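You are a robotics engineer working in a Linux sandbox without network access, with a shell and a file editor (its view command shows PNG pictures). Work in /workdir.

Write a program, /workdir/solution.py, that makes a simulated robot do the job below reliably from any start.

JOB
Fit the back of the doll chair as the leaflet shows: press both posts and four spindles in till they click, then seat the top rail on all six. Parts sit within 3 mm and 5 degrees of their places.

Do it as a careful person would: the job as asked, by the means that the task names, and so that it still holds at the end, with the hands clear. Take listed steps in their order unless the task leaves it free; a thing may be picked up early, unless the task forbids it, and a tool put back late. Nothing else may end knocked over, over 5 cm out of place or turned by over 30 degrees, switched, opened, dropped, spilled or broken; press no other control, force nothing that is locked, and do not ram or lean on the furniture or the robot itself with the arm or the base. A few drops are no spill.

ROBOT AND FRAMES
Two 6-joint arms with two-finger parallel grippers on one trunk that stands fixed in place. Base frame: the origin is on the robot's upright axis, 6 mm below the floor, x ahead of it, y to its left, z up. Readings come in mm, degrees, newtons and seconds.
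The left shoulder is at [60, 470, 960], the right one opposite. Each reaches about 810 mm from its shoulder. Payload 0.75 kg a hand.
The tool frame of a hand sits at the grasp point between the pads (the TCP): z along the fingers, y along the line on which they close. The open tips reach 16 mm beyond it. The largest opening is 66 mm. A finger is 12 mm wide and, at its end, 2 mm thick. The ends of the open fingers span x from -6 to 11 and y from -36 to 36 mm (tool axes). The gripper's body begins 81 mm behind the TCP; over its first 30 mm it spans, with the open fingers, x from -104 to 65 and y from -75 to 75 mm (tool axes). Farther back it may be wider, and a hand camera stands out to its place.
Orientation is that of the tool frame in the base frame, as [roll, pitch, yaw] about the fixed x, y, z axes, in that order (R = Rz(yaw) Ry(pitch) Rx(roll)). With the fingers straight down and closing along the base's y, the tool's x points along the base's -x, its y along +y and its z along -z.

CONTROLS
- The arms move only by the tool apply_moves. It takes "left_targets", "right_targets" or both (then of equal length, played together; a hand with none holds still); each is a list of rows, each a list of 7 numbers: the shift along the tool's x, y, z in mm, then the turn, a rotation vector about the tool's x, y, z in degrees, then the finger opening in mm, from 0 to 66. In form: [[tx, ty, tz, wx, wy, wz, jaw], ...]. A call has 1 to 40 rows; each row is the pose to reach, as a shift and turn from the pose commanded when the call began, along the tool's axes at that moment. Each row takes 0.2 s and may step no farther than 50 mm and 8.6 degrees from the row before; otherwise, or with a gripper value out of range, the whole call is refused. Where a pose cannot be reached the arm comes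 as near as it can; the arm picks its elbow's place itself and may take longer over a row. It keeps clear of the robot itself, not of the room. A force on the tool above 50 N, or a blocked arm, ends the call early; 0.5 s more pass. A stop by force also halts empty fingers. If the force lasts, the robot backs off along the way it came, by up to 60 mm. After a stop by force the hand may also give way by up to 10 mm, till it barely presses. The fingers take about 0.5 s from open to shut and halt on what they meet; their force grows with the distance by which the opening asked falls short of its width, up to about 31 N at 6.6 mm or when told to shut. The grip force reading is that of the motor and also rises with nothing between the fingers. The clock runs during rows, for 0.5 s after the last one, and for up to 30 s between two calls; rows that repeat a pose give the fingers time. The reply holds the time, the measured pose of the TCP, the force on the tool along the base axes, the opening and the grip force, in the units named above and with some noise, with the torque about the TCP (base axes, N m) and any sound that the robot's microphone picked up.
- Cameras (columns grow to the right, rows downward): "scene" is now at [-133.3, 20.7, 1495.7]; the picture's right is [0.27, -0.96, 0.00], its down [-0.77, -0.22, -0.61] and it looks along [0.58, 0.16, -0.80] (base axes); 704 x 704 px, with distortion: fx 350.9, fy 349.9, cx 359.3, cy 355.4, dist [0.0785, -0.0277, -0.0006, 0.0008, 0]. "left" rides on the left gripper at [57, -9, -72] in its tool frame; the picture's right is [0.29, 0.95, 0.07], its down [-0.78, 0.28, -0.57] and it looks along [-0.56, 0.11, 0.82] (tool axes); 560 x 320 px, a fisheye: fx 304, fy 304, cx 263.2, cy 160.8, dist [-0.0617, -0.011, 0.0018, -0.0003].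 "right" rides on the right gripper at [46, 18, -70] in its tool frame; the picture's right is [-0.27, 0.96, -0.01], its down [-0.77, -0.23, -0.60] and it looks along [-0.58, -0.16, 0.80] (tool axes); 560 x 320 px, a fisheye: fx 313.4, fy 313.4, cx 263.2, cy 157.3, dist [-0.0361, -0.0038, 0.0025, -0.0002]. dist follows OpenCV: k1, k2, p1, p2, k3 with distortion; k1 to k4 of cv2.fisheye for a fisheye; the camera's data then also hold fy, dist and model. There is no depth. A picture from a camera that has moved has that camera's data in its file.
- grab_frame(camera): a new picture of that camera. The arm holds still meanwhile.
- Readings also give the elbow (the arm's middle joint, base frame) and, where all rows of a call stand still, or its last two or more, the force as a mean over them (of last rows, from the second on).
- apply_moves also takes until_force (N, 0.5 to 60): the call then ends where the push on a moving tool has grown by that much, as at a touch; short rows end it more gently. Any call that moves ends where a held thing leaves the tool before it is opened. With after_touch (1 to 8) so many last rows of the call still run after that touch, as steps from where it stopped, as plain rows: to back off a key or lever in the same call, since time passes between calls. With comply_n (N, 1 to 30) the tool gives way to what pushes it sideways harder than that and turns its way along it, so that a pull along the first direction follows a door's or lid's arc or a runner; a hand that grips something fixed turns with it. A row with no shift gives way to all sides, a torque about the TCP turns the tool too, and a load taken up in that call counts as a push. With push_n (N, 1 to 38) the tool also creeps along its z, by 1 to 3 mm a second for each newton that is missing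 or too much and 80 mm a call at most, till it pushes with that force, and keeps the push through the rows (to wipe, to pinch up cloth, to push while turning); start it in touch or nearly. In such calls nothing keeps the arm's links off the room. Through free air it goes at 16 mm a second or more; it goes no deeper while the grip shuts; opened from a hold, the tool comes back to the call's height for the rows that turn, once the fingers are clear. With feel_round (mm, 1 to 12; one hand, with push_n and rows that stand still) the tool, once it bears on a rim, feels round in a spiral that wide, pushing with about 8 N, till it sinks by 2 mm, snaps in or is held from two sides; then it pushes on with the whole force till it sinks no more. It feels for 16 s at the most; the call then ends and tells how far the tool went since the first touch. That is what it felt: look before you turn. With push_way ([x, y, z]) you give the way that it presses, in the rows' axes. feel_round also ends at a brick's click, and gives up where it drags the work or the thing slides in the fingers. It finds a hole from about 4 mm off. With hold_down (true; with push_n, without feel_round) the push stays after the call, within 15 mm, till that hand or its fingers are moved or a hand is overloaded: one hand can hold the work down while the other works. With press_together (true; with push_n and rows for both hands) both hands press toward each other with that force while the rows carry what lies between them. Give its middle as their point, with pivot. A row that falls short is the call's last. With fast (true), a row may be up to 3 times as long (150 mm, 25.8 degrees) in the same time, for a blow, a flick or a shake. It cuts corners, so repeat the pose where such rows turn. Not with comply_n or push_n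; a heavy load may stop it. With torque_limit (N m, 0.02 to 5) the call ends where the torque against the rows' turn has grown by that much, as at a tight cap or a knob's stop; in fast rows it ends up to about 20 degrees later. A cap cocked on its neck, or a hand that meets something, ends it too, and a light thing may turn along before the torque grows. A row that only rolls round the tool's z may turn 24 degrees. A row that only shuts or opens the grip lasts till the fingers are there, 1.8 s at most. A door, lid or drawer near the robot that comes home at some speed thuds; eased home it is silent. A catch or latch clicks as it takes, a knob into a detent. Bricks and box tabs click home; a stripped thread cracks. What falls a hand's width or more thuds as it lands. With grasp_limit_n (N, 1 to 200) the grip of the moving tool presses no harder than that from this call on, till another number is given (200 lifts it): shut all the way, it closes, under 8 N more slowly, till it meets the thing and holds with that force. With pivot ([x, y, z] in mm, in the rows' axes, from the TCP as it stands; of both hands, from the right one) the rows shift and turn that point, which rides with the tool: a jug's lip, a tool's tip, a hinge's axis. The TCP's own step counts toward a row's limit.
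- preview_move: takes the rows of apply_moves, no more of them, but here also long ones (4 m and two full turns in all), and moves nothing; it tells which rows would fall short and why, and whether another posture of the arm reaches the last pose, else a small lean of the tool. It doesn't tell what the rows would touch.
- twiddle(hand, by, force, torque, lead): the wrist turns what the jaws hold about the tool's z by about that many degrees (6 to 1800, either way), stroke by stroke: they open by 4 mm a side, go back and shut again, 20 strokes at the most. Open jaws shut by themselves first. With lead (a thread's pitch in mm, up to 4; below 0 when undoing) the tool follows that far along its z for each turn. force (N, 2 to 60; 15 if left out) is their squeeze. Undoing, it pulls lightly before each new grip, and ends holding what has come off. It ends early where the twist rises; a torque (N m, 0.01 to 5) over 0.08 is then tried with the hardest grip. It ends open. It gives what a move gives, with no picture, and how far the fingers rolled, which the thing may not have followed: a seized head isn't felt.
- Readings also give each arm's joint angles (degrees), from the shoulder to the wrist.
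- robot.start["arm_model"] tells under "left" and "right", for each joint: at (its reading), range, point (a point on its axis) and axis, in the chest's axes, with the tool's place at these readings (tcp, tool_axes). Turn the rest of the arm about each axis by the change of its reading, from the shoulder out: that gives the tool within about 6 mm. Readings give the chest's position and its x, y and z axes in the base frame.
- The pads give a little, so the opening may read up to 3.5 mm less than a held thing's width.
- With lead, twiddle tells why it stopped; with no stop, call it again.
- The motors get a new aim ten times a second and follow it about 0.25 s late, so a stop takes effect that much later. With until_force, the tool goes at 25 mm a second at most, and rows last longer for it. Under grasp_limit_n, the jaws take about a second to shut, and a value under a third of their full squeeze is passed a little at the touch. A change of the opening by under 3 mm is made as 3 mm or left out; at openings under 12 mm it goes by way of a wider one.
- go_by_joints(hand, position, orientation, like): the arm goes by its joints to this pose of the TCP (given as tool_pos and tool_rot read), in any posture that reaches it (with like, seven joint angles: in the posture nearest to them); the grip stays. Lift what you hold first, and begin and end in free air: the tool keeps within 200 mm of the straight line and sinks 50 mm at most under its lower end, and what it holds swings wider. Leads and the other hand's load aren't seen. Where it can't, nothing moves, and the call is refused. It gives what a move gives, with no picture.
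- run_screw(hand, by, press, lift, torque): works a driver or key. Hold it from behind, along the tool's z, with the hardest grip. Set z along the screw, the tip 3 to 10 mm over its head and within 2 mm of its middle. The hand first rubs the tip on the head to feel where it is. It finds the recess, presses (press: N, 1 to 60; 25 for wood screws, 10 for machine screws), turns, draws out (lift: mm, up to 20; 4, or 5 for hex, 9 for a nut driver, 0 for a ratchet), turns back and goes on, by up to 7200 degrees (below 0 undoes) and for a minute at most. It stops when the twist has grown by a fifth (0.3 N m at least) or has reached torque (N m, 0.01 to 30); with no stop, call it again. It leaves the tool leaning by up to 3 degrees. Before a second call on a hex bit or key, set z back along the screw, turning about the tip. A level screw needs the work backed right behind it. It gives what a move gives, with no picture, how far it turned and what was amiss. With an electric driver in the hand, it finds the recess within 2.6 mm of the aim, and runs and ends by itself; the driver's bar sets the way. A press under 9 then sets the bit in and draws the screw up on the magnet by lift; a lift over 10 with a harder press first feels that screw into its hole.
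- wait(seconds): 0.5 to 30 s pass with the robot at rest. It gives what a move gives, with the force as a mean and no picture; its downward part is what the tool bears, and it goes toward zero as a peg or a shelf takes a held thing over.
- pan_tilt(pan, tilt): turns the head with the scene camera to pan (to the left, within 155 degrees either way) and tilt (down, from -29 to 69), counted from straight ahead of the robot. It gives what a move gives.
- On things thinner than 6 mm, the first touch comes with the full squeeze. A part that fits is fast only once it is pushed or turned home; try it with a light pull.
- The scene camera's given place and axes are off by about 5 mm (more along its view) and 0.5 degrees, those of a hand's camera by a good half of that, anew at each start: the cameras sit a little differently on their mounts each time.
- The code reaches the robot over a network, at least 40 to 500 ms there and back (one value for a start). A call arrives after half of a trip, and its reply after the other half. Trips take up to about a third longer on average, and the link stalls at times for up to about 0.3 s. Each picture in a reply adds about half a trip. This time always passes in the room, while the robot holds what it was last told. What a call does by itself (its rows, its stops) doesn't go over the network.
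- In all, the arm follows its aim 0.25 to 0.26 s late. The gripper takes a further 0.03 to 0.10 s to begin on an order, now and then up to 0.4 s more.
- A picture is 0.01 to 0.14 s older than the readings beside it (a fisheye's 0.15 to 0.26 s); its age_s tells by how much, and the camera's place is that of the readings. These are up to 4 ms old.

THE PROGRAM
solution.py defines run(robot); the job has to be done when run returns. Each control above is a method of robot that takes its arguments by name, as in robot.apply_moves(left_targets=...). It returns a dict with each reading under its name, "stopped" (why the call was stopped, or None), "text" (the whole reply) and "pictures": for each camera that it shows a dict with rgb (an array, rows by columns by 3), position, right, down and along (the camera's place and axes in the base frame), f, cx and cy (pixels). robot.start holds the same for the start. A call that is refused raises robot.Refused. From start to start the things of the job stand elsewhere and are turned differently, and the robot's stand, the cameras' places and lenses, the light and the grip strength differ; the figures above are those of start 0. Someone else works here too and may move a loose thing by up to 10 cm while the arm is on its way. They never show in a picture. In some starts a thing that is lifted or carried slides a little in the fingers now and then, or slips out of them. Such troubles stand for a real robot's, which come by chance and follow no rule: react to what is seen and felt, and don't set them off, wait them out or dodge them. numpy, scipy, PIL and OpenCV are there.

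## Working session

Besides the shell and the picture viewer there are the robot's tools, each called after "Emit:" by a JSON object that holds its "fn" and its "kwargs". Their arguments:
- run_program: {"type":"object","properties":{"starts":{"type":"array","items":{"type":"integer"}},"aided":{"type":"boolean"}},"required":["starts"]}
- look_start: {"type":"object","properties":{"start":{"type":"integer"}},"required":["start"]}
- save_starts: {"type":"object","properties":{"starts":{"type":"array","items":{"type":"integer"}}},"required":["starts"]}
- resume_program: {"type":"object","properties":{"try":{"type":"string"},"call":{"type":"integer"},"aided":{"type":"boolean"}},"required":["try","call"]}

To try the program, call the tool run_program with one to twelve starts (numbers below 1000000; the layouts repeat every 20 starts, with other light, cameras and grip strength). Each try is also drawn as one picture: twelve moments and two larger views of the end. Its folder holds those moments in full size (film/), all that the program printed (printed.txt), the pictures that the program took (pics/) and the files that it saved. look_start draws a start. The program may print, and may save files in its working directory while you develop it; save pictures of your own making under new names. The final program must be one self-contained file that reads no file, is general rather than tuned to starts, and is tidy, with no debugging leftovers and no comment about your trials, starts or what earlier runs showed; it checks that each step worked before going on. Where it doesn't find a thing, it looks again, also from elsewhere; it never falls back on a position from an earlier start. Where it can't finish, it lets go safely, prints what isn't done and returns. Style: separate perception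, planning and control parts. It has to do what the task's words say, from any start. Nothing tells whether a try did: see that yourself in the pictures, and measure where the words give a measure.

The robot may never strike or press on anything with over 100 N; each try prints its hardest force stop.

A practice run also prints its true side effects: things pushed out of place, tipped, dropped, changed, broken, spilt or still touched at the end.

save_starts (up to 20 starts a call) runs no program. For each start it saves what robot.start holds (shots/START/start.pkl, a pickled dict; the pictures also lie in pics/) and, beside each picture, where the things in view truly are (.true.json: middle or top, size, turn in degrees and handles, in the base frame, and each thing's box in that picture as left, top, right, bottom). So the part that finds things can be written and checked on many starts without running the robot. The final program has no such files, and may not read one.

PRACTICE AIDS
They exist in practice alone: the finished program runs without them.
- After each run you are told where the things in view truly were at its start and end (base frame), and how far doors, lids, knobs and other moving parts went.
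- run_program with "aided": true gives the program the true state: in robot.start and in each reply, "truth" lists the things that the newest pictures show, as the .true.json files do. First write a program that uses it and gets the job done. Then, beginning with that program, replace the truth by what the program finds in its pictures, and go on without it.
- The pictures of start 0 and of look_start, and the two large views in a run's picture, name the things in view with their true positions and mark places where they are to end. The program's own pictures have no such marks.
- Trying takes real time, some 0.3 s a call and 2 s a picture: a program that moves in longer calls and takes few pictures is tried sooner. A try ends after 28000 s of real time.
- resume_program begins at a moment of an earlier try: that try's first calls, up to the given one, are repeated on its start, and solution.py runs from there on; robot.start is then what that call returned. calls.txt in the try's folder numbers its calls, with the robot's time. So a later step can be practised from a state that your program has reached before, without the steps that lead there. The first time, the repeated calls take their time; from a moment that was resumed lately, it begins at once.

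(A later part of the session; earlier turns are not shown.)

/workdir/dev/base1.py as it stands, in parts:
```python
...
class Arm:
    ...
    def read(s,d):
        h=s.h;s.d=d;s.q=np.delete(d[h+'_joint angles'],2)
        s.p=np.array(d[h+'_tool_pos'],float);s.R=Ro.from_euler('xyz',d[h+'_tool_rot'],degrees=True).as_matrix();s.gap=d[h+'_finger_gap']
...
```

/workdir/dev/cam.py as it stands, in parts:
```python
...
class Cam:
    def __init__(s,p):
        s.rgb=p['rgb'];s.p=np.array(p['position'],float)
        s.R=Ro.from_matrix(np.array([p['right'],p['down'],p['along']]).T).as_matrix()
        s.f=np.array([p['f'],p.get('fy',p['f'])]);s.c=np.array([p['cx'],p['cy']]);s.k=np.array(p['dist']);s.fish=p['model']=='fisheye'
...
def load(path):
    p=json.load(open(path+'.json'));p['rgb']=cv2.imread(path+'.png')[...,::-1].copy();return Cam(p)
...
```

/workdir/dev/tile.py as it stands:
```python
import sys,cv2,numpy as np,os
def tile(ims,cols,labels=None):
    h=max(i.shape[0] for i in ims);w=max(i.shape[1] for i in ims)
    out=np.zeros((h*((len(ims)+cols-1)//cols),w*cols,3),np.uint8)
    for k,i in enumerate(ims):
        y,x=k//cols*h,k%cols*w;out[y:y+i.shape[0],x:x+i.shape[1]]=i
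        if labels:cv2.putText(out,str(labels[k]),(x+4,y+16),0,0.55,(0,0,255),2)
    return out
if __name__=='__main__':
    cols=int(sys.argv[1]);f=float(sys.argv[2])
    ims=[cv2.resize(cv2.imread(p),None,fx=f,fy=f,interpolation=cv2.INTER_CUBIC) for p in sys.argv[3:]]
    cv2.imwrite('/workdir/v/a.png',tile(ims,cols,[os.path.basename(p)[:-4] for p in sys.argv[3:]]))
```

```bash
mkdir -p /workdir/src && cd /workdir && cat > src/10_geometry.py <<'EOF'
import itertools
from collections import namedtuple

import cv2
import numpy as np
from scipy import ndimage
from scipy.spatial import ConvexHull
from scipy.spatial.transform import Rotation

# ======================================================================================
# Geometry: poses are 4 x 4 matrices, lengths are in mm, angles in degrees
# ======================================================================================

UP = np.array([0.0, 0.0, 1.0])


def unit(v):
    return v / (np.linalg.norm(v, axis=-1, keepdims=True) + 1e-12)


def shift(x=0.0, y=0.0, z=0.0):
    return np.array([[1, 0, 0, x], [0, 1, 0, y], [0, 0, 1, z], [0, 0, 0, 1.0]])


def cos_sin(angle):
    return np.cos(np.radians(angle)), np.sin(np.radians(angle))


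def turn_x(angle):
    c, s = cos_sin(angle)
    return np.array([[1, 0, 0, 0], [0, c, -s, 0], [0, s, c, 0], [0, 0, 0, 1.0]])


def turn_y(angle):
    c, s = cos_sin(angle)
    return np.array([[c, 0, s, 0], [0, 1, 0, 0], [-s, 0, c, 0], [0, 0, 0, 1.0]])


def turn_z(angle):
    c, s = cos_sin(angle)
    return np.array([[c, -s, 0, 0], [s, c, 0, 0], [0, 0, 1, 0], [0, 0, 0, 1.0]])


def sized(scale):
    return np.diag([scale, scale, scale, 1.0])


def from_twist(twist):
    """The pose of a shift (first three numbers) and a rotation vector (last three)."""
    pose = shift(*twist[:3])
    pose[:3, :3] = cv2.Rodrigues(np.radians(np.asarray(twist[3:], float)))[0]
    return pose


def to_twist(pose):
    return np.r_[pose[:3, 3], Rotation.from_matrix(pose[:3, :3]).as_rotvec(degrees=True)]


def inverse(pose):
    return np.linalg.inv(pose)


def carry(pose, points):
    return np.asarray(points, float) @ pose[:3, :3].T + pose[:3, 3]


def angle_between(a, b):
    return np.degrees(np.arccos(np.clip(unit(a) @ unit(b), -1, 1)))


def wrapped(angle, period=360.0):
    return (angle + period / 2) % period - period / 2


# What a picture shows just inside an edge.
PAINT, FOLD, CREAM, WOOD, BLACK = range(5)

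Edges = namedtuple("Edges", "points along outward kind")


class Block:
    """A convex solid, given by its corners."""

    def __init__(self, corners, kind):
        self.corners = np.array(corners, float)
        self.kind = kind
        hull = ConvexHull(self.corners)
        self.planes = np.unique(hull.equations.round(6), axis=0)
        self.ridges = []
        for face, neighbours in enumerate(hull.neighbors):
            for k, other in enumerate(neighbours):
                first, second = hull.equations[face, :3], hull.equations[other, :3]
                if other > face and first @ second < 0.99999:
                    a, b = self.corners[np.delete(hull.simplices[face], k)]
                    upper, lower = (first, second) if first[2] >= second[2] else (second, first)
                    self.ridges.append((a, b, upper, lower))

    @classmethod
    def box(cls, xs, ys, zs, kind):
        return cls(list(itertools.product(xs, ys, zs)), kind)

    def wire(self, spacing):
        """Points along all ridges."""
        return np.vstack([np.linspace(a, b, int(np.linalg.norm(b - a) / spacing) + 2)
                          for a, b, _, _ in self.ridges])

    def edges(self, eye):
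        """The outline, and the folds between a painted top and its sides, as seen from eye."""
        rows = []
        for a, b, upper, lower in self.ridges:
            sees_upper, sees_lower = (eye - a) @ upper > 0, (eye - a) @ lower > 0
            if sees_upper != sees_lower:
                outward, kind = upper + lower, self.kind
            elif sees_upper and self.kind == PAINT and upper[2] - lower[2] > 0.6:
                outward, kind = lower - upper, FOLD
            else:
                continue
            count = int(np.linalg.norm(b - a)) + 1
            points = a + np.outer((np.arange(count) + 0.5) / count, b - a)
            rows.append(np.c_[points, np.tile([*unit(b - a), *outward, kind], (count, 1))])
        rows = np.vstack(rows) if rows else np.zeros((0, 10))
        return Edges(rows[:, :3], rows[:, 3:6], rows[:, 6:9], rows[:, 9].astype(int))

    def hides(self, eye, points, margin):
        """Which of the points lie behind this solid, grown by margin."""
        at_eye = self.planes[:, :3] @ eye + self.planes[:, 3] - margin
        rate = (points - eye) @ self.planes[:, :3].T
        crossing = -at_eye / np.where(np.abs(rate) < 1e-9, 1e-9, rate)
        enters = np.where(rate < -1e-9, crossing, 0).max(axis=1)
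        leaves = np.where(rate >= -1e-9, crossing, 1).min(axis=1)
        return np.maximum(enters, 0) < np.minimum(leaves, 1)

    def distance(self, points):
        return (points @ self.planes[:, :3].T + self.planes[:, 3]).max(axis=1)


class Turned:
    """A turned stick along z, with its lower shoulder at z = 0 and a bare tenon at each end."""

    def __init__(self, body, tenon_radius, tip_radius, kind):
        self.kind = kind
        self.tenon_radius, self.shaft_radius = tenon_radius, body[-1][1]
        tenon = [(0.0, tenon_radius), (TENON - TAPER, tenon_radius), (TENON, tip_radius)]
        self.profile = np.array([(-z, r) for z, r in tenon[::-1]] + body
                                + [(STICK + z, r) for z, r in tenon])
        self.heights = np.arange(-TENON + 0.5, STICK + TENON, 1.0)

    def radius(self, z):
        return np.interp(z, *self.profile.T)

    def wire(self, spacing):
        z = np.linspace(-TENON, STICK + TENON, int(STICK / spacing) + 3)
        return np.vstack([np.c_[self.radius(z) * c, self.radius(z) * s, z]
                          for c, s in map(cos_sin, range(0, 360, 60))])

    def edges(self, eye):
        """Both flanks and the rims of the tips and shoulders, as seen from eye."""
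        far, bearing = np.hypot(eye[0], eye[1]) + 1e-6, np.arctan2(eye[1], eye[0])
        z = self.heights
        r = self.radius(z)
        slope = (self.radius(z + 0.2) - self.radius(z - 0.2)) / 0.4
        cosine = (r - slope * (z - eye[2])) / far
        kind = np.where((z > 0) & (z < STICK), self.kind, WOOD)
        rows = []
        for side in (1, -1):
            angle = bearing + side * np.arccos(np.clip(cosine, -1, 1))
            c, s = np.cos(angle), np.sin(angle)
            flank = np.c_[r * c, r * s, z, slope * c, slope * s, np.ones_like(z), c, s, -slope, kind]
            rows.append(flank[np.abs(cosine) < 0.9])
        for index, facing, kind in ((0, -1, WOOD), (3, -1, self.kind), (-4, 1, self.kind), (-1, 1, WOOD)):
            height, rim = self.profile[index]
            turn = np.arange(-1.2, 1.21, 1 / rim)
            turn -= turn.mean()
            face_seen = (eye[2] - height) * facing > 0
            if face_seen and kind != WOOD:
                turn = turn[np.abs(np.sin(turn)) * rim > self.tenon_radius + 0.7]
            angle = bearing + turn + np.pi * face_seen
            c, s, one = np.cos(angle), np.sin(angle), np.ones_like(angle)
            rows.append(np.c_[rim * c, rim * s, height * one, -s, c, 0 * one,
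                              0 * one, 0 * one, facing * one, kind * one])
        rows = np.vstack(rows)
        sight = unit(eye - rows[:, :3])
        probes = rows[:, None, :3] + sight[:, None] * np.array([-12, -6, 3, 6, 12, 20])[:, None]
        rows = rows[self.distance(probes).min(axis=1) > -0.05]
        return Edges(rows[:, :3], unit(rows[:, 3:6]), rows[:, 6:9], rows[:, 9].astype(int))

    def hides(self, eye, points, margin):
        way = points - eye
        share = np.clip(-(way[:, :2] @ eye[:2]) / ((way[:, :2] ** 2).sum(axis=1) + 1e-9), 0, 1)
        return self.distance(eye + way * share[:, None]) < margin

    def distance(self, points):
        z = points[..., 2]
        return np.maximum(np.hypot(points[..., 0], points[..., 1]) - self.radius(z),
                          np.maximum(-TENON - z, z - STICK - TENON))


class Kinematics:
    """An arm's six joints: waist, shoulder, elbow, forearm roll, wrist bend, wrist roll."""

    LOW = np.array([-172.0, -100.0, 17.0, -170.0, -100.0, -170.0])
    HIGH = np.array([172.0, 69.5, 170.0, 170.0, 122.0, 170.0])
    UPPER_ARM = np.array([59.55, 0.0, 300.0])
    FOREARM, HAND = 300.0, 199.75

    def __init__(self, side):
        self.mirror = -1 if side == "left" else 1
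        self.shoulder = np.array([60.0, -470.0 * self.mirror, 960.0])

    def frames(self, q):
        """The frames behind the shoulder, the elbow and the wrist's bend, and the tool's."""
        shoulder = shift(*self.shoulder) @ turn_z(self.mirror * q[0]) @ turn_y(q[1])
        elbow = shoulder @ shift(*self.UPPER_ARM) @ turn_y(q[2])
        wrist = elbow @ shift(z=self.FOREARM) @ turn_z(self.mirror * q[3]) @ turn_y(q[4])
        return shoulder, elbow, wrist, wrist @ shift(z=self.HAND) @ turn_z(self.mirror * q[5])

    def tool(self, q):
        return self.frames(q)[3]

    def jacobian(self, q, point):
        """The shift of a point that rides with the tool, and the tool's turn, per degree of each joint."""
        shoulder, elbow, wrist, _ = self.frames(q)
        axes = np.array([self.mirror * UP, shoulder[:3, 1], elbow[:3, 1],
                         self.mirror * elbow[:3, 2], wrist[:3, 1], self.mirror * wrist[:3, 2]])
        origins = np.array([frame[:3, 3] for frame in (shoulder, shoulder, elbow, wrist, wrist, wrist)])
        return np.vstack([np.radians(np.cross(axes, point - origins)).T, axes.T])

    def to_wrist(self, tool):
        return tool[:3, 3] - self.HAND * tool[:3, 2] - self.shoulder

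    def joints(self, tool, near):
        """The joint angles for a tool pose that lie nearest to near, or None if it is out of reach."""
        wrist = self.to_wrist(tool)
        upper, fore = np.linalg.norm(self.UPPER_ARM), self.FOREARM
        cosine = (wrist @ wrist - upper ** 2 - fore ** 2) / (2 * upper * fore)
        if abs(cosine) > 1:
            return None
        bend, crank = np.arccos(cosine), np.arctan2(self.UPPER_ARM[0], self.UPPER_ARM[2])
        lean = (np.arctan2(np.hypot(*wrist[:2]), wrist[2])
                - np.arctan2(fore * np.sin(bend), upper + fore * cosine))
        waist, shoulder, elbow = np.degrees([np.arctan2(wrist[1], wrist[0]), lean - crank, bend + crank])
        m = (turn_z(waist) @ turn_y(shoulder + elbow))[:3, :3].T @ tool[:3, :3]
        options = []
        for s in (1, -1):
            roll, flex, spin = np.degrees([np.arctan2(s * m[1, 2], s * m[0, 2]),
                                           np.arctan2(s * np.hypot(m[0, 2], m[1, 2]), m[2, 2]),
                                           np.arctan2(s * m[2, 1], -s * m[2, 0])])
            q = np.array([self.mirror * waist, shoulder, elbow, self.mirror * roll, flex, self.mirror * spin])
            if np.all(q >= self.LOW) and np.all(q <= self.HIGH):
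                options.append(q)
        return min(options, key=lambda q: np.abs(q - near).sum(), default=None)


def attitude(heading, dip):
    """The tool's turn with its fingers along heading, dipped below the level, the camera underneath."""
    return turn_z(heading) @ turn_y(90 + dip)


EOF
cat > src/20_shapes.py <<'EOF'
# ======================================================================================
# The shapes of the kit (at a nominal size; its true size is measured) and of the hands.
# The chair's frame: origin in the middle of the seat's top, x toward the back, z up.
# ======================================================================================

STICK, TENON, TAPER = 93.0, 12.0, 4.0
POST = Turned([(0.0, 7.5), (3.0, 8.3), (8.0, 7.0), (14.0, 9.2), (21.0, 10.0), (30.0, 9.0), (38.0, 7.0),
               (42.0, 8.5), (46.0, 7.5), (STICK, 7.5)], 4.6, 2.8, PAINT)
SPINDLE = Turned([(0.0, 6.0), (3.0, 6.7), (8.0, 5.3), (14.0, 7.5), (21.0, 8.3), (30.0, 7.3), (38.0, 5.4),
                  (42.0, 6.8), (46.0, 6.0), (STICK, 6.0)], 3.2, 1.7, CREAM)
SEAT = Block.box((-75, 75), (-85, 85), (-18, 0), PAINT)
BACK_X = 57.0
HOLES = np.array([(BACK_X, y, 0.0) for y in (66, 37.5, 12.5, -12.5, -37.5, -66)])
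HOLE_RADII = np.array([4.8, 3.5, 3.5, 3.5, 3.5, 4.8])
BOARD_Z, STAND_Z = -107.3, -90.3
STANDS = np.array([(x, y, STAND_Z) for x, y in ((-85.7, 257.4), (-85.7, 181.2), (-85.7, -161.9),
                                               (-85.7, -238.1), (9.5, -161.9), (9.5, -238.1))])


EOF
cat > src/30_picture.py <<'EOF'
# ======================================================================================
# Perception, part 1: what a single picture shows
# ======================================================================================


def ramp(value, low, high):
    return np.clip((value - low) / (high - low), 0, 1)


def paintness(rgb):
    """Above zero for the kit's blue-green paint, below zero for wood."""
    red, green, blue = rgb[..., 0], rgb[..., 1], rgb[..., 2]
    return (0.65 * green + 0.35 * blue - red) / (0.65 * green + 0.35 * blue + red + 20)


class Picture:
    """A picture with its lens. Points are given in the camera's frame."""

    def __init__(self, data):
        self.rgb = np.asarray(data["rgb"], np.float32)
        self.size = np.array(self.rgb.shape[1::-1])
        self.focal = np.array([data["f"], data.get("fy", data["f"])])
        self.centre = np.array([data["cx"], data["cy"]])
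        self.dist = np.array(data.get("dist", np.zeros(5)), float)
        self.fisheye = data.get("model") == "fisheye"
        self.told_pose = shift(*data["position"])
        axes = np.array([data["right"], data["down"], data["along"]]).T
        self.told_pose[:3, :3] = Rotation.from_matrix(axes).as_matrix()

    def project(self, points):
        k = self.dist
        if self.fisheye:
            off = np.hypot(points[..., 0], points[..., 1]) + 1e-9
            angle = np.arctan2(off, points[..., 2])
            a2 = np.minimum(angle, 1.4) ** 2
            bent = angle * (1 + a2 * (k[0] + a2 * (k[1] + a2 * (k[2] + a2 * k[3]))))
            return points[..., :2] * (bent / off)[..., None] * self.focal + self.centre
        depth = np.maximum(points[..., 2], 1.0)
        x, y = points[..., 0] / depth, points[..., 1] / depth
        r2 = np.minimum(x * x + y * y, 3.0)
        grow = 1 + r2 * (k[0] + r2 * (k[1] + r2 * k[4]))
        return np.stack([x * grow + 2 * k[2] * x * y + k[3] * (r2 + 2 * x * x),
                         y * grow + 2 * k[3] * x * y + k[2] * (r2 + 2 * y * y)], -1) * self.focal + self.centre

    def rays(self, pixels):
        matrix = np.array([[self.focal[0], 0, self.centre[0]], [0, self.focal[1], self.centre[1]], [0, 0, 1]])
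        undistort = cv2.fisheye.undistortPoints if self.fisheye else cv2.undistortPoints
        flat = undistort(np.array(pixels, float).reshape(-1, 1, 2), matrix, self.dist)[:, 0]
        return unit(np.c_[flat, np.ones(len(flat))])

    def covers(self, points, border=3):
        pixels = self.project(points)
        inside = np.all((pixels >= border) & (pixels <= self.size - 1 - border), axis=-1)
        return inside & (unit(points)[..., 2] > 0.57)

    def colours(self, pixels):
        """The colours at a two-dimensional array of pixel places."""
        pixels = pixels.astype(np.float32)
        return cv2.remap(self.rgb, pixels[..., 0], pixels[..., 1], cv2.INTER_LINEAR,
                         borderMode=cv2.BORDER_REPLICATE)

    def edge_candidates(self, pixels, normals, kind, reach):
        """Searches along each normal for edges that suit the kind.

        Gives two tables with a column for each whole step from -reach to reach: how well an edge
        there suits (0 where there is none), and its exact offset.
        """
        steps = np.arange(-reach - 3, reach + 4)
        line = pixels[:, None] + normals[:, None] * steps[:, None]
        across = (normals[:, ::-1] * [1, -1])[:, None]
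        colour = sum(self.colours(line + k * across) for k in (-1.2, 0, 1.2)) / 3
        light, paint = colour.mean(axis=2), paintness(colour)
        change = np.gradient(colour, axis=1)
        grey = change.mean(axis=2)
        strength = np.sqrt(grey ** 2 + 2.0 * ((change - grey[..., None]) ** 2).sum(axis=2))
        before, here, after = strength[:, 2:-4], strength[:, 3:-3], strength[:, 4:-2]
        light_in, light_out, paint_in, paint_out = light[:, 1:-5], light[:, 5:-1], paint[:, 1:-5], paint[:, 5:-1]
        painted = ramp(paint_in, 0.04, 0.10)
        bare = (1 - ramp(paint_in, 0.08, 0.16)) * ramp(light_in, 25, 45)
        darker_out = ramp((light_in - light_out) / (light_in + 10), 0.03, 0.2)
        suits = np.choose(kind[:, None], [
            painted * (0.4 + 0.6 * ramp(paint_in - paint_out, 0.02, 0.10)),
            painted * ramp(paint_out, 0.02, 0.08) * darker_out,
            bare,
            bare * (0.4 + 0.6 * ramp(paint_out - paint_in, 0.0, 0.05)),
            (1 - ramp(light_in, 90, 140)) * ramp(light_out - light_in, 5, 25)])
        peak = (here >= before) & (here > after)
        inside = np.all((line[:, 3:-3] >= 2) & (line[:, 3:-3] <= self.size - 3), axis=-1)
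        score = peak * inside * suits * here ** 2 / (here ** 2 + 5.0 ** 2)
        exact = steps[3:-3] + np.clip(0.5 * (after - before) / (2 * here - before - after + 1e-6), -0.5, 0.5)
        return score, exact

    def dark_spots(self):
        """The middles and areas of small dark spots with paint all round: empty holes in the seat."""
        light = cv2.GaussianBlur(self.rgb[..., 1], (0, 0), 0.6)
        width = 55 if self.fisheye else 9
        ground = cv2.morphologyEx(light, cv2.MORPH_CLOSE, np.ones((width // 2 | 1, width), np.uint8))
        depth = 1 - light / (ground + 1)
        paint = paintness(self.rgb)
        labels, _ = ndimage.label(depth > 0.36)
        spots = []
        for number, box in enumerate(ndimage.find_objects(labels), 1):
            rows, columns = (slice(part.start - 4, part.stop + 4) for part in box)
            if (min(rows.start, columns.start) < 0 or rows.stop > self.size[1] or columns.stop > self.size[0]
                    or max(rows.stop - rows.start, columns.stop - columns.start) > width + 12):
                continue
            away = ndimage.distance_transform_edt(labels[rows, columns] != number)
            ring = (away > 1.5) & (away < 3.1)
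            if np.mean(paint[rows, columns][ring] > 0.07) < 0.9:
                continue
            local = 1 - light[rows, columns] / np.median(light[rows, columns][ring])
            deepest = local[away == 0].max()
            if deepest < 0.3 or local[ring].max() > 0.6 * deepest:
                continue
            weight = ramp(local, 0.25 * deepest, 0.6 * deepest) * (away < 2.1)
            row, column = ndimage.center_of_mass(weight)
            spots.append((columns.start + column, rows.start + row, weight.sum()))
        return np.array(spots).reshape(-1, 3)


EOF
cat > dev/lib.py <<'EOF'
import glob,json,pickle,sys,time,os
sys.path.insert(0,'/workdir/dev')
for _f in sorted(glob.glob('/workdir/src/*.py')): exec(compile(open(_f).read(),_f,'exec'))
from tile import tile
np.set_printoptions(precision=2,suppress=True,linewidth=200)
def loadpic(path):
    p=json.load(open(path+'.json'));p['rgb']=cv2.imread(path+'.png')[...,::-1].copy();return p
def big(pic,f=2): return cv2.resize(np.clip(pic.rgb,0,255).astype(np.uint8)[...,::-1],None,fx=f,fy=f,interpolation=cv2.INTER_CUBIC)
def dots(im,uv,col,f=2,r=1,th=-1):
    for u in np.asarray(uv).reshape(-1,2):
        if np.abs(u).max()<5000: cv2.circle(im,(int(round(((u[0]+.5)*f-.5)*8)),int(round(((u[1]+.5)*f-.5)*8))),int(r*8),col,th,cv2.LINE_AA,3)
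def truejig(s):
    t=json.load(open(f'/workdir/shots/{s%20}/pics/000_scene.true.json'))['things']
    g=lambda n:[x for x in t if x['name']==n]
    c=g('doll chair')[0];P=np.array([x['centre'][:2] for x in g('back post')+g('spindle')]+[c['centre'][:2]])
    A=np.r_[STANDS[:,0]+1j*STANDS[:,1],0];a,b=np.polyfit(A,P[:,0]+1j*P[:,1],1)
    return np.array([b.real,b.imag,c['foot_top_z'][1],np.degrees(np.angle(a)),abs(a)])
def toolpose(d,h):
    T=shift(*d[h+'_tool_pos']);T[:3,:3]=Rotation.from_euler('xyz',d[h+'_tool_rot'],degrees=True).as_matrix();return T
EOF
cat > dev/a4.py <<'EOF'
from lib import *
ims=[]
for s in (1,2,4,7,10,17):
  d=pickle.load(open(f'/workdir/shots/{s}/start.pkl','rb'))
  for h in('left','right'):
    pic=Picture(d['pictures'][h]);M=inverse(pic.told_pose)@toolpose(d,h);im=big(pic,1.15)
    for sg in(1,-1):
        dots(im,pic.project(carry(M,[[x,33*sg,16] for x in(-6,0,6)])),(0,0,255),1.15,2)
        dots(im,pic.project(carry(M,[[0,33*sg,z] for z in range(-50,16,10)])),(0,255,0),1.15,2)
    dots(im,pic.dark_spots()[:,:2],(255,0,255),1.15,5,1)
    ims.append(im)
cv2.imwrite('/workdir/v/a.png',tile(ims,3))
EOF
cd dev; python3 a4.py
```

```text
(no output)
```

View /workdir/v/a.png

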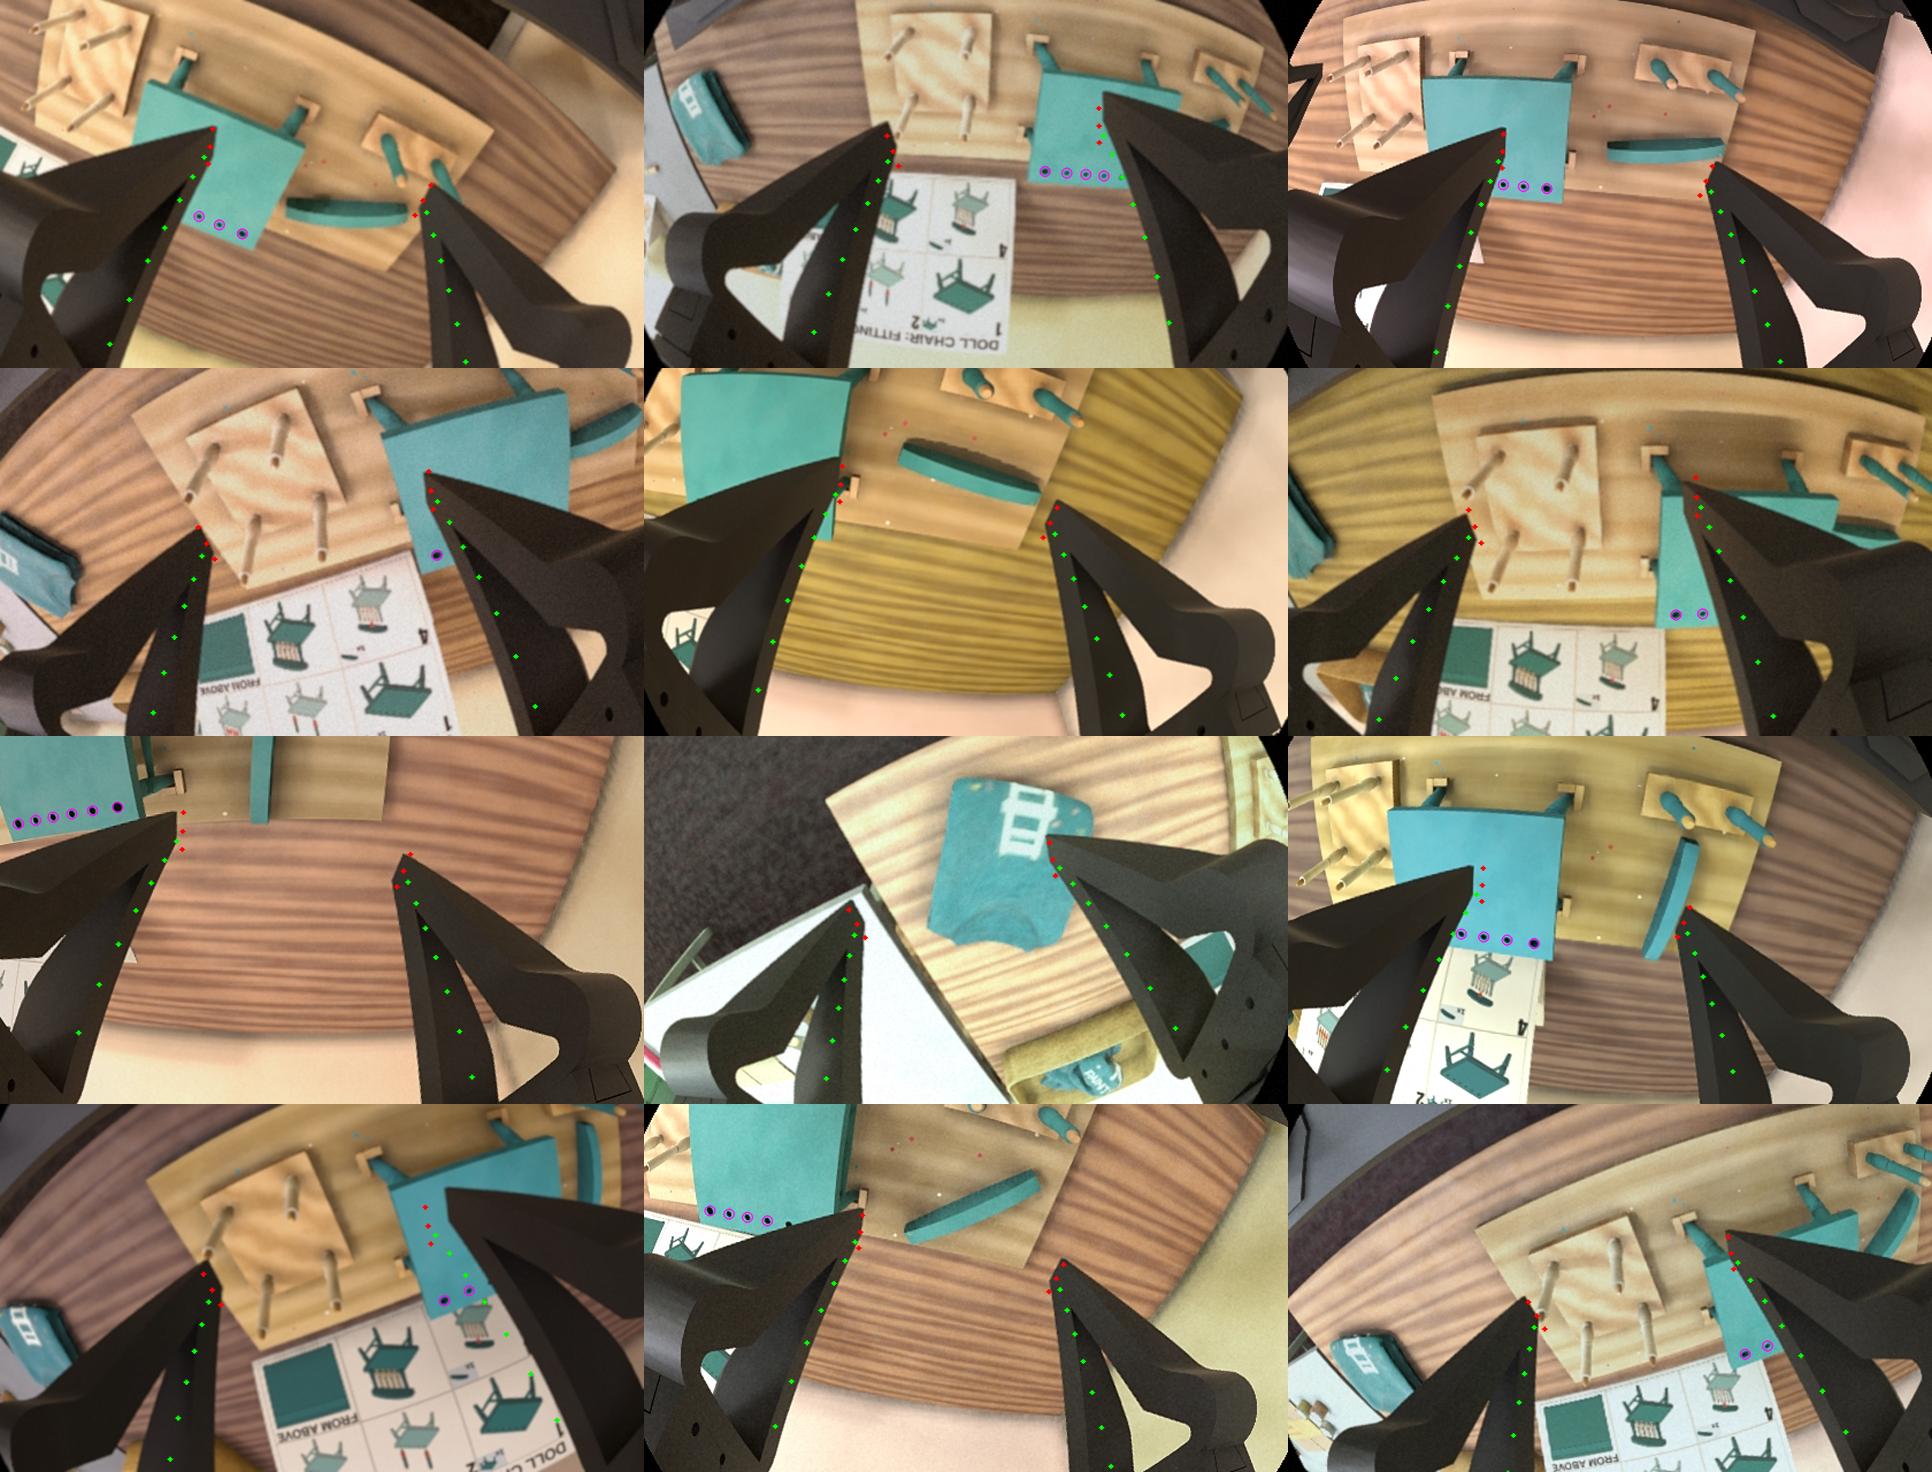

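```bash
cd /workdir && cat > src/40_fit.py <<'EOF'
# ======================================================================================
# Perception, part 2: fitting known shapes to a picture
# ======================================================================================

# margin: how far round a body nothing else is trusted to be in view; holes: (middle, radius) of empty ones.
Body = namedtuple("Body", "name shape margin holes", defaults=(1.5, ()))
Fit = namedtuple("Fit", "state covariance found expected surprise merit")


class Marks:
    """The edge points and holes of the sought bodies that a picture should show at one state.

    Each mark is one row: a pixel, the direction in which it is measured, and how far it moves
    that way for each variable of the state. A hole makes two rows.
    """

    SPACING = 4

    def __init__(self, picture, bodies, sought, poses, slopes):
        self.picture, self.bodies, self.poses = picture, bodies, poses
        self.backs = inverse(poses)
        edges, holes = [np.zeros((0, 10))], [np.zeros((0, 10))]
        for index, body in enumerate(bodies):
            if body.name in sought:
                edges.append(self.edge_rows(index))
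                holes += [self.hole_rows(index, *hole) for hole in body.holes]
        self.edge_count = sum(map(len, edges))
        rows = np.vstack(edges + holes)
        points, self.pixels, self.normals = rows[:, :3], rows[:, 3:5], rows[:, 5:7]
        self.kind, self.owner, self.area = rows[:, 7].astype(int), rows[:, 8].astype(int), rows[:, 9]
        points = np.c_[points, np.ones(len(points))]
        seen = np.einsum("nij,nj->ni", poses[self.owner, :3], points)
        gradient = np.stack([((picture.project(seen + 0.01 * axis) - picture.project(seen)) * self.normals)
                             .sum(axis=1) / 0.01 for axis in np.eye(3)], axis=1)
        self.slopes = np.einsum("ni,knij,nj->nk", gradient, slopes[:, self.owner, :3], points, optimize=True)
        self.noise = np.hypot(1.0, 0.5 * picture.focal[0] / np.linalg.norm(seen, axis=1))
        self.noise[self.edge_count:] /= 5
        self.worth = np.where(np.arange(len(rows)) < self.edge_count, 1.0, 5.0)

    def in_view(self, index, points):
        seen = carry(self.poses[index], points)
        free = self.picture.covers(seen)
        for other, (body, back) in enumerate(zip(self.bodies, self.backs)):
            if other != index and free.any():
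                free[free] = ~body.shape.hides(back[:3, 3], carry(back, seen[free]), body.margin)
        return free

    def edge_rows(self, index):
        edges = self.bodies[index].shape.edges(self.backs[index][:3, 3])
        free = self.in_view(index, edges.points)
        points, along, outward, kind = (part[free] for part in edges)
        pixels, ahead, outside = (self.picture.project(carry(self.poses[index], points + 0.1 * step))
                                  for step in (0, along, outward))
        normals = unit((ahead - pixels)[:, ::-1] * [1, -1])
        normals *= np.sign((normals * (outside - pixels)).sum(axis=1, keepdims=True))
        spacing = self.SPACING if self.picture.fisheye else 2
        _, kept = np.unique(np.c_[pixels // spacing, normals.round()], axis=0, return_index=True)
        return np.c_[points, pixels, normals, kind, np.full(len(kind), index), np.zeros(len(kind))][kept]

    def hole_rows(self, index, middle, radius):
        rim = middle + radius * np.array([(*cos_sin(angle), 0) for angle in range(0, 360, 20)])
        if unit(self.backs[index][:3, 3] - middle)[2] < 0.12 or not self.in_view(index, rim).all():
            return np.zeros((0, 10))
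        m = cv2.moments(self.picture.project(carry(self.poses[index], rim)).astype(np.float32))
        return np.array([(*middle, m["m10"] / m["m00"], m["m01"] / m["m00"], *normal, 0, index, m["m00"])
                         for normal in np.eye(2)])

    def search(self, reach, spots):
        """Collects, for each mark, the best few places in the picture where it may truly be."""
        count = self.edge_count
        score, exact = self.picture.edge_candidates(self.pixels[:count], self.normals[:count],
                                                    self.kind[:count], reach)
        best = np.argsort(-score, axis=1)[:, :2 + reach // 8]
        self.scores = np.take_along_axis(score, best, 1).astype(np.float32)
        self.offsets = np.take_along_axis(exact, best, 1).astype(np.float32)
        spots = np.vstack([spots, (-1e3, -1e3, 1)])
        self.spot_offsets = spots[:, :2] - self.pixels[count:, None]
        ratio = (spots[:, 2] + 12) / (self.area[count:, None] + 12)
        self.spot_scores = (ratio > 0.6) & (ratio < 2.0)

    def match(self, moved, blur):
        """For rows of supposed shifts of the marks: the matching offsets, and how good each match is."""
        count = self.edge_count
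        fits = self.scores * np.exp(-0.5 * ((self.offsets - moved[:, :count, None].astype(np.float32)) / blur) ** 2)
        offsets = self.offsets[np.arange(count), fits.argmax(axis=2)]
        holes = np.repeat(moved[:, count:].reshape(len(moved), -1, 2), 2, axis=1)
        misses = np.linalg.norm(self.spot_offsets - holes[:, :, None], axis=3)
        spot_fits = self.spot_scores * np.exp(-0.5 * (misses / blur) ** 2)
        spots = self.spot_offsets[np.arange(holes.shape[1]), spot_fits.argmax(axis=2)]
        return (np.c_[offsets, (spots * self.normals[count:]).sum(axis=2)],
                np.c_[fits.max(axis=2), spot_fits.max(axis=2)])


class ShapeFitter:
    """Finds the state at which the sought bodies lie on their outlines in a picture.

    poses_at(state) gives each body's pose in the camera's frame. The state is searched in units of
    its own uncertainty, from many first guesses, and the best result is a Kalman update.
    """

    def __init__(self, picture, bodies, poses_at):
        self.picture, self.bodies, self.poses_at = picture, bodies, poses_at
        self.spots = picture.dark_spots()

    def marks(self, deviation):
        return Marks(self.picture, self.bodies, self.sought,
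                     self.poses_at(self.state + self.root @ deviation), self.slopes)

    def fit(self, sought, state, covariance):
        """The fit, or None if too little of the sought bodies is in view."""
        values, vectors = np.linalg.eigh(covariance)
        full_root = (vectors * np.sqrt(np.abs(values)))[:, values > 1e-12]
        self.sought, self.state, self.root = sought, state, full_root
        poses = self.poses_at(state)
        self.slopes = np.array([(self.poses_at(state + 1e-3 * column) - poses) / 1e-3 for column in full_root.T])
        marks = self.marks(np.zeros(full_root.shape[1]))
        if marks.edge_count < 12:
            return None
        chosen = [body.name in sought for body in self.bodies]
        basis, weights, _ = np.linalg.svd(self.slopes[:, chosen].reshape(len(self.slopes), -1), full_matrices=False)
        basis = basis[:, weights > 1e-5]
        self.root, self.slopes = full_root @ basis, np.tensordot(basis.T, self.slopes, 1)
        marks.slopes = marks.slopes @ basis
        results = [self.refine(guess, covariance) for guess in self.first_guesses(marks)]
        return max(filter(None, results), key=lambda fit: fit.merit, default=None)

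    def first_guesses(self, marks):
        spread = np.percentile(np.linalg.norm(marks.slopes, axis=1), 90)
        marks.search(int(np.clip(3 * spread + 4, 6, 70)), self.spots)
        size = marks.slopes.shape[1]
        guesses = np.random.default_rng(0).normal(size=(int(np.clip(25 * spread, 12, 300)), size)) * 1.2
        guesses[0] = 0
        for blur in np.geomspace(np.clip(0.7 * spread, 2.0, 12.0), 1.8, 7):
            offsets, fits = marks.match(guesses @ marks.slopes.T, blur)
            weighted = (fits * marks.worth / (2 * blur) ** 2)[:, None] * marks.slopes.T
            guesses = np.linalg.solve(weighted @ marks.slopes + np.eye(size), weighted @ offsets[..., None])[..., 0]
        moved = guesses @ marks.slopes.T
        merit = marks.match(moved, 1.8)[1] @ marks.worth - (guesses ** 2).sum(axis=1)
        chosen = []
        for k in np.argsort(-merit):
            if len(chosen) < 4 and all(np.abs(moved[k] - moved[other]).max() > 5 for other in chosen):
                chosen.append(k)
        return guesses[chosen]

    def refine(self, deviation, covariance):
        identity = np.eye(len(deviation))
        for blurs in ((4.0, 3.0, 2.5), (2.5, 2.0, 1.5), (1.2, 1.0, 1.0)):
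            marks = self.marks(deviation)
            if marks.edge_count < 12:
                return None
            marks.search(int(3 * blurs[0]), self.spots)
            step = np.zeros_like(deviation)
            for blur in blurs:
                (offsets,), (fits,) = marks.match((marks.slopes @ step)[None], blur)
                weighted = fits / marks.noise ** 2 * marks.slopes.T
                information = weighted @ marks.slopes + identity
                step = np.linalg.solve(information, weighted @ offsets - deviation)
            deviation = deviation + step
        surprise = deviation @ deviation
        names = [body.name for body in self.bodies]
        found, expected = (dict(zip(names, np.bincount(marks.owner, share * marks.worth, len(names))))
                           for share in (fits > 0.3, 1.0))
        return Fit(self.state + self.root @ deviation,
                   covariance - self.root @ (identity - inverse(information)) @ self.root.T,
                   found, expected, surprise, (fits - 0.25) @ marks.worth - surprise)


EOF
cat > dev/fing.py <<'EOF'
from lib import *
from scipy.optimize import least_squares
def finger(g):
    x1,x0,zt,t,X1,X0,Y1,Y0,y0=g
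    return np.array([(x1,y0,zt),(x0,y0,zt),(x1,t,zt),(x0,t,zt),(X1,y0,-24),(X0,y0,-24),(X1,Y1,-24),(X0,Y1,-24)])
g=np.array([6.3,-4.5,16.5,1.5,13,-27,17,17,0])
data=[]
for s in range(20):
  d=pickle.load(open(f'/workdir/shots/{s}/start.pkl','rb'))
  for h in('left','right'):
    pic=Picture(d['pictures'][h]);data.append([pic,inverse(toolpose(d,h))@pic.told_pose,d[h+'_finger_gap'],np.zeros(6)])
ims=[]
for pic,mount,gap,x in data[:12]:
    F=[Block(finger(g)*[1,sg,1],BLACK) for sg in(1,-1)]
    bodies=[Body('f',f,0) for f in F]
    fn=lambda x:np.array([inverse(mount@from_twist(x))@shift(y=sg*gap/2) for sg in(1,-1)])
    t=time.time();ft=ShapeFitter(pic,bodies,fn);r=ft.fit({'f'},x,np.diag(np.array([1.5,1.5,4,.3,.3,.3])**2))
    print(r.state,r.found,r.expected,r.surprise,time.time()-t)
    im=big(pic,1.15);m=Marks(pic,bodies,{'f'},fn(r.state),ft.slopes);dots(im,m.pixels,(0,0,255),1.15,1);ims.append(im)
cv2.imwrite('/workdir/v/a.png',tile(ims[:9],3))
EOF
cd dev; python3 fing.py
```

```text
[-2.42 -0.01  8.17  0.16 -0.15  0.04] {'f': np.float64(28.0)} {'f': np.float64(128.0)} 7.325152818095223 0.0908203125
[ 0.2   1.92  7.34 -0.01 -0.    0.09] {'f': np.float64(3.0)} {'f': np.float64(125.0)} 5.1222304327929 0.11325836181640625
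[-0.85  1.06  0.04  0.1  -0.05  0.04] {'f': np.float64(27.0)} {'f': np.float64(123.0)} 0.9588273139541469 0.09273195266723633
[-0.53  3.77  5.03 -0.09 -0.05 -0.13] {'f': np.float64(31.0)} {'f': np.float64(114.0)} 8.337551696623779 0.08790397644042969
[-0.9   1.88  1.97  0.08 -0.06 -0.03] {'f': np.float64(25.0)} {'f': np.float64(117.0)} 2.2854411483509827 0.08084750175476074
[ 0.66  0.68 -1.78  0.16  0.02  0.02] {'f': np.float64(23.0)} {'f': np.float64(117.0)} 0.883243870622879 0.10411190986633301
[-0.17  1.66  2.54  0.09  0.01  0.17] {'f': np.float64(29.0)} {'f': np.float64(136.0)} 2.050693794817209 0.08898782730102539
[ 0.22 -0.78  8.4   0.26 -0.    0.11] {'f': np.float64(33.0)} {'f': np.float64(119.0)} 5.564696612233521 0.07656216621398926
[0.6  1.83 5.12 0.06 0.09 0.25] {'f': np.float64(19.0)} {'f': np.float64(122.0)} 4.117904665467517 0.08423924446105957
[ 2.38  0.25 -3.93  0.19  0.15  0.08] {'f': np.float64(31.0)} {'f': np.float64(107.0)} 4.218419279568195 0.09157919883728027
[ 0.99  4.16  1.42 -0.02  0.13 -0.09] {'f': np.float64(30.0)} {'f': np.float64(127.0)} 8.51863652235658 0.09824061393737793
[-0.71  2.48  9.67  0.03 -0.08  0.07] {'f': np.float64(28.0)} {'f': np.float64(116.0)} 8.93454726271543 0.08235383033752441
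```

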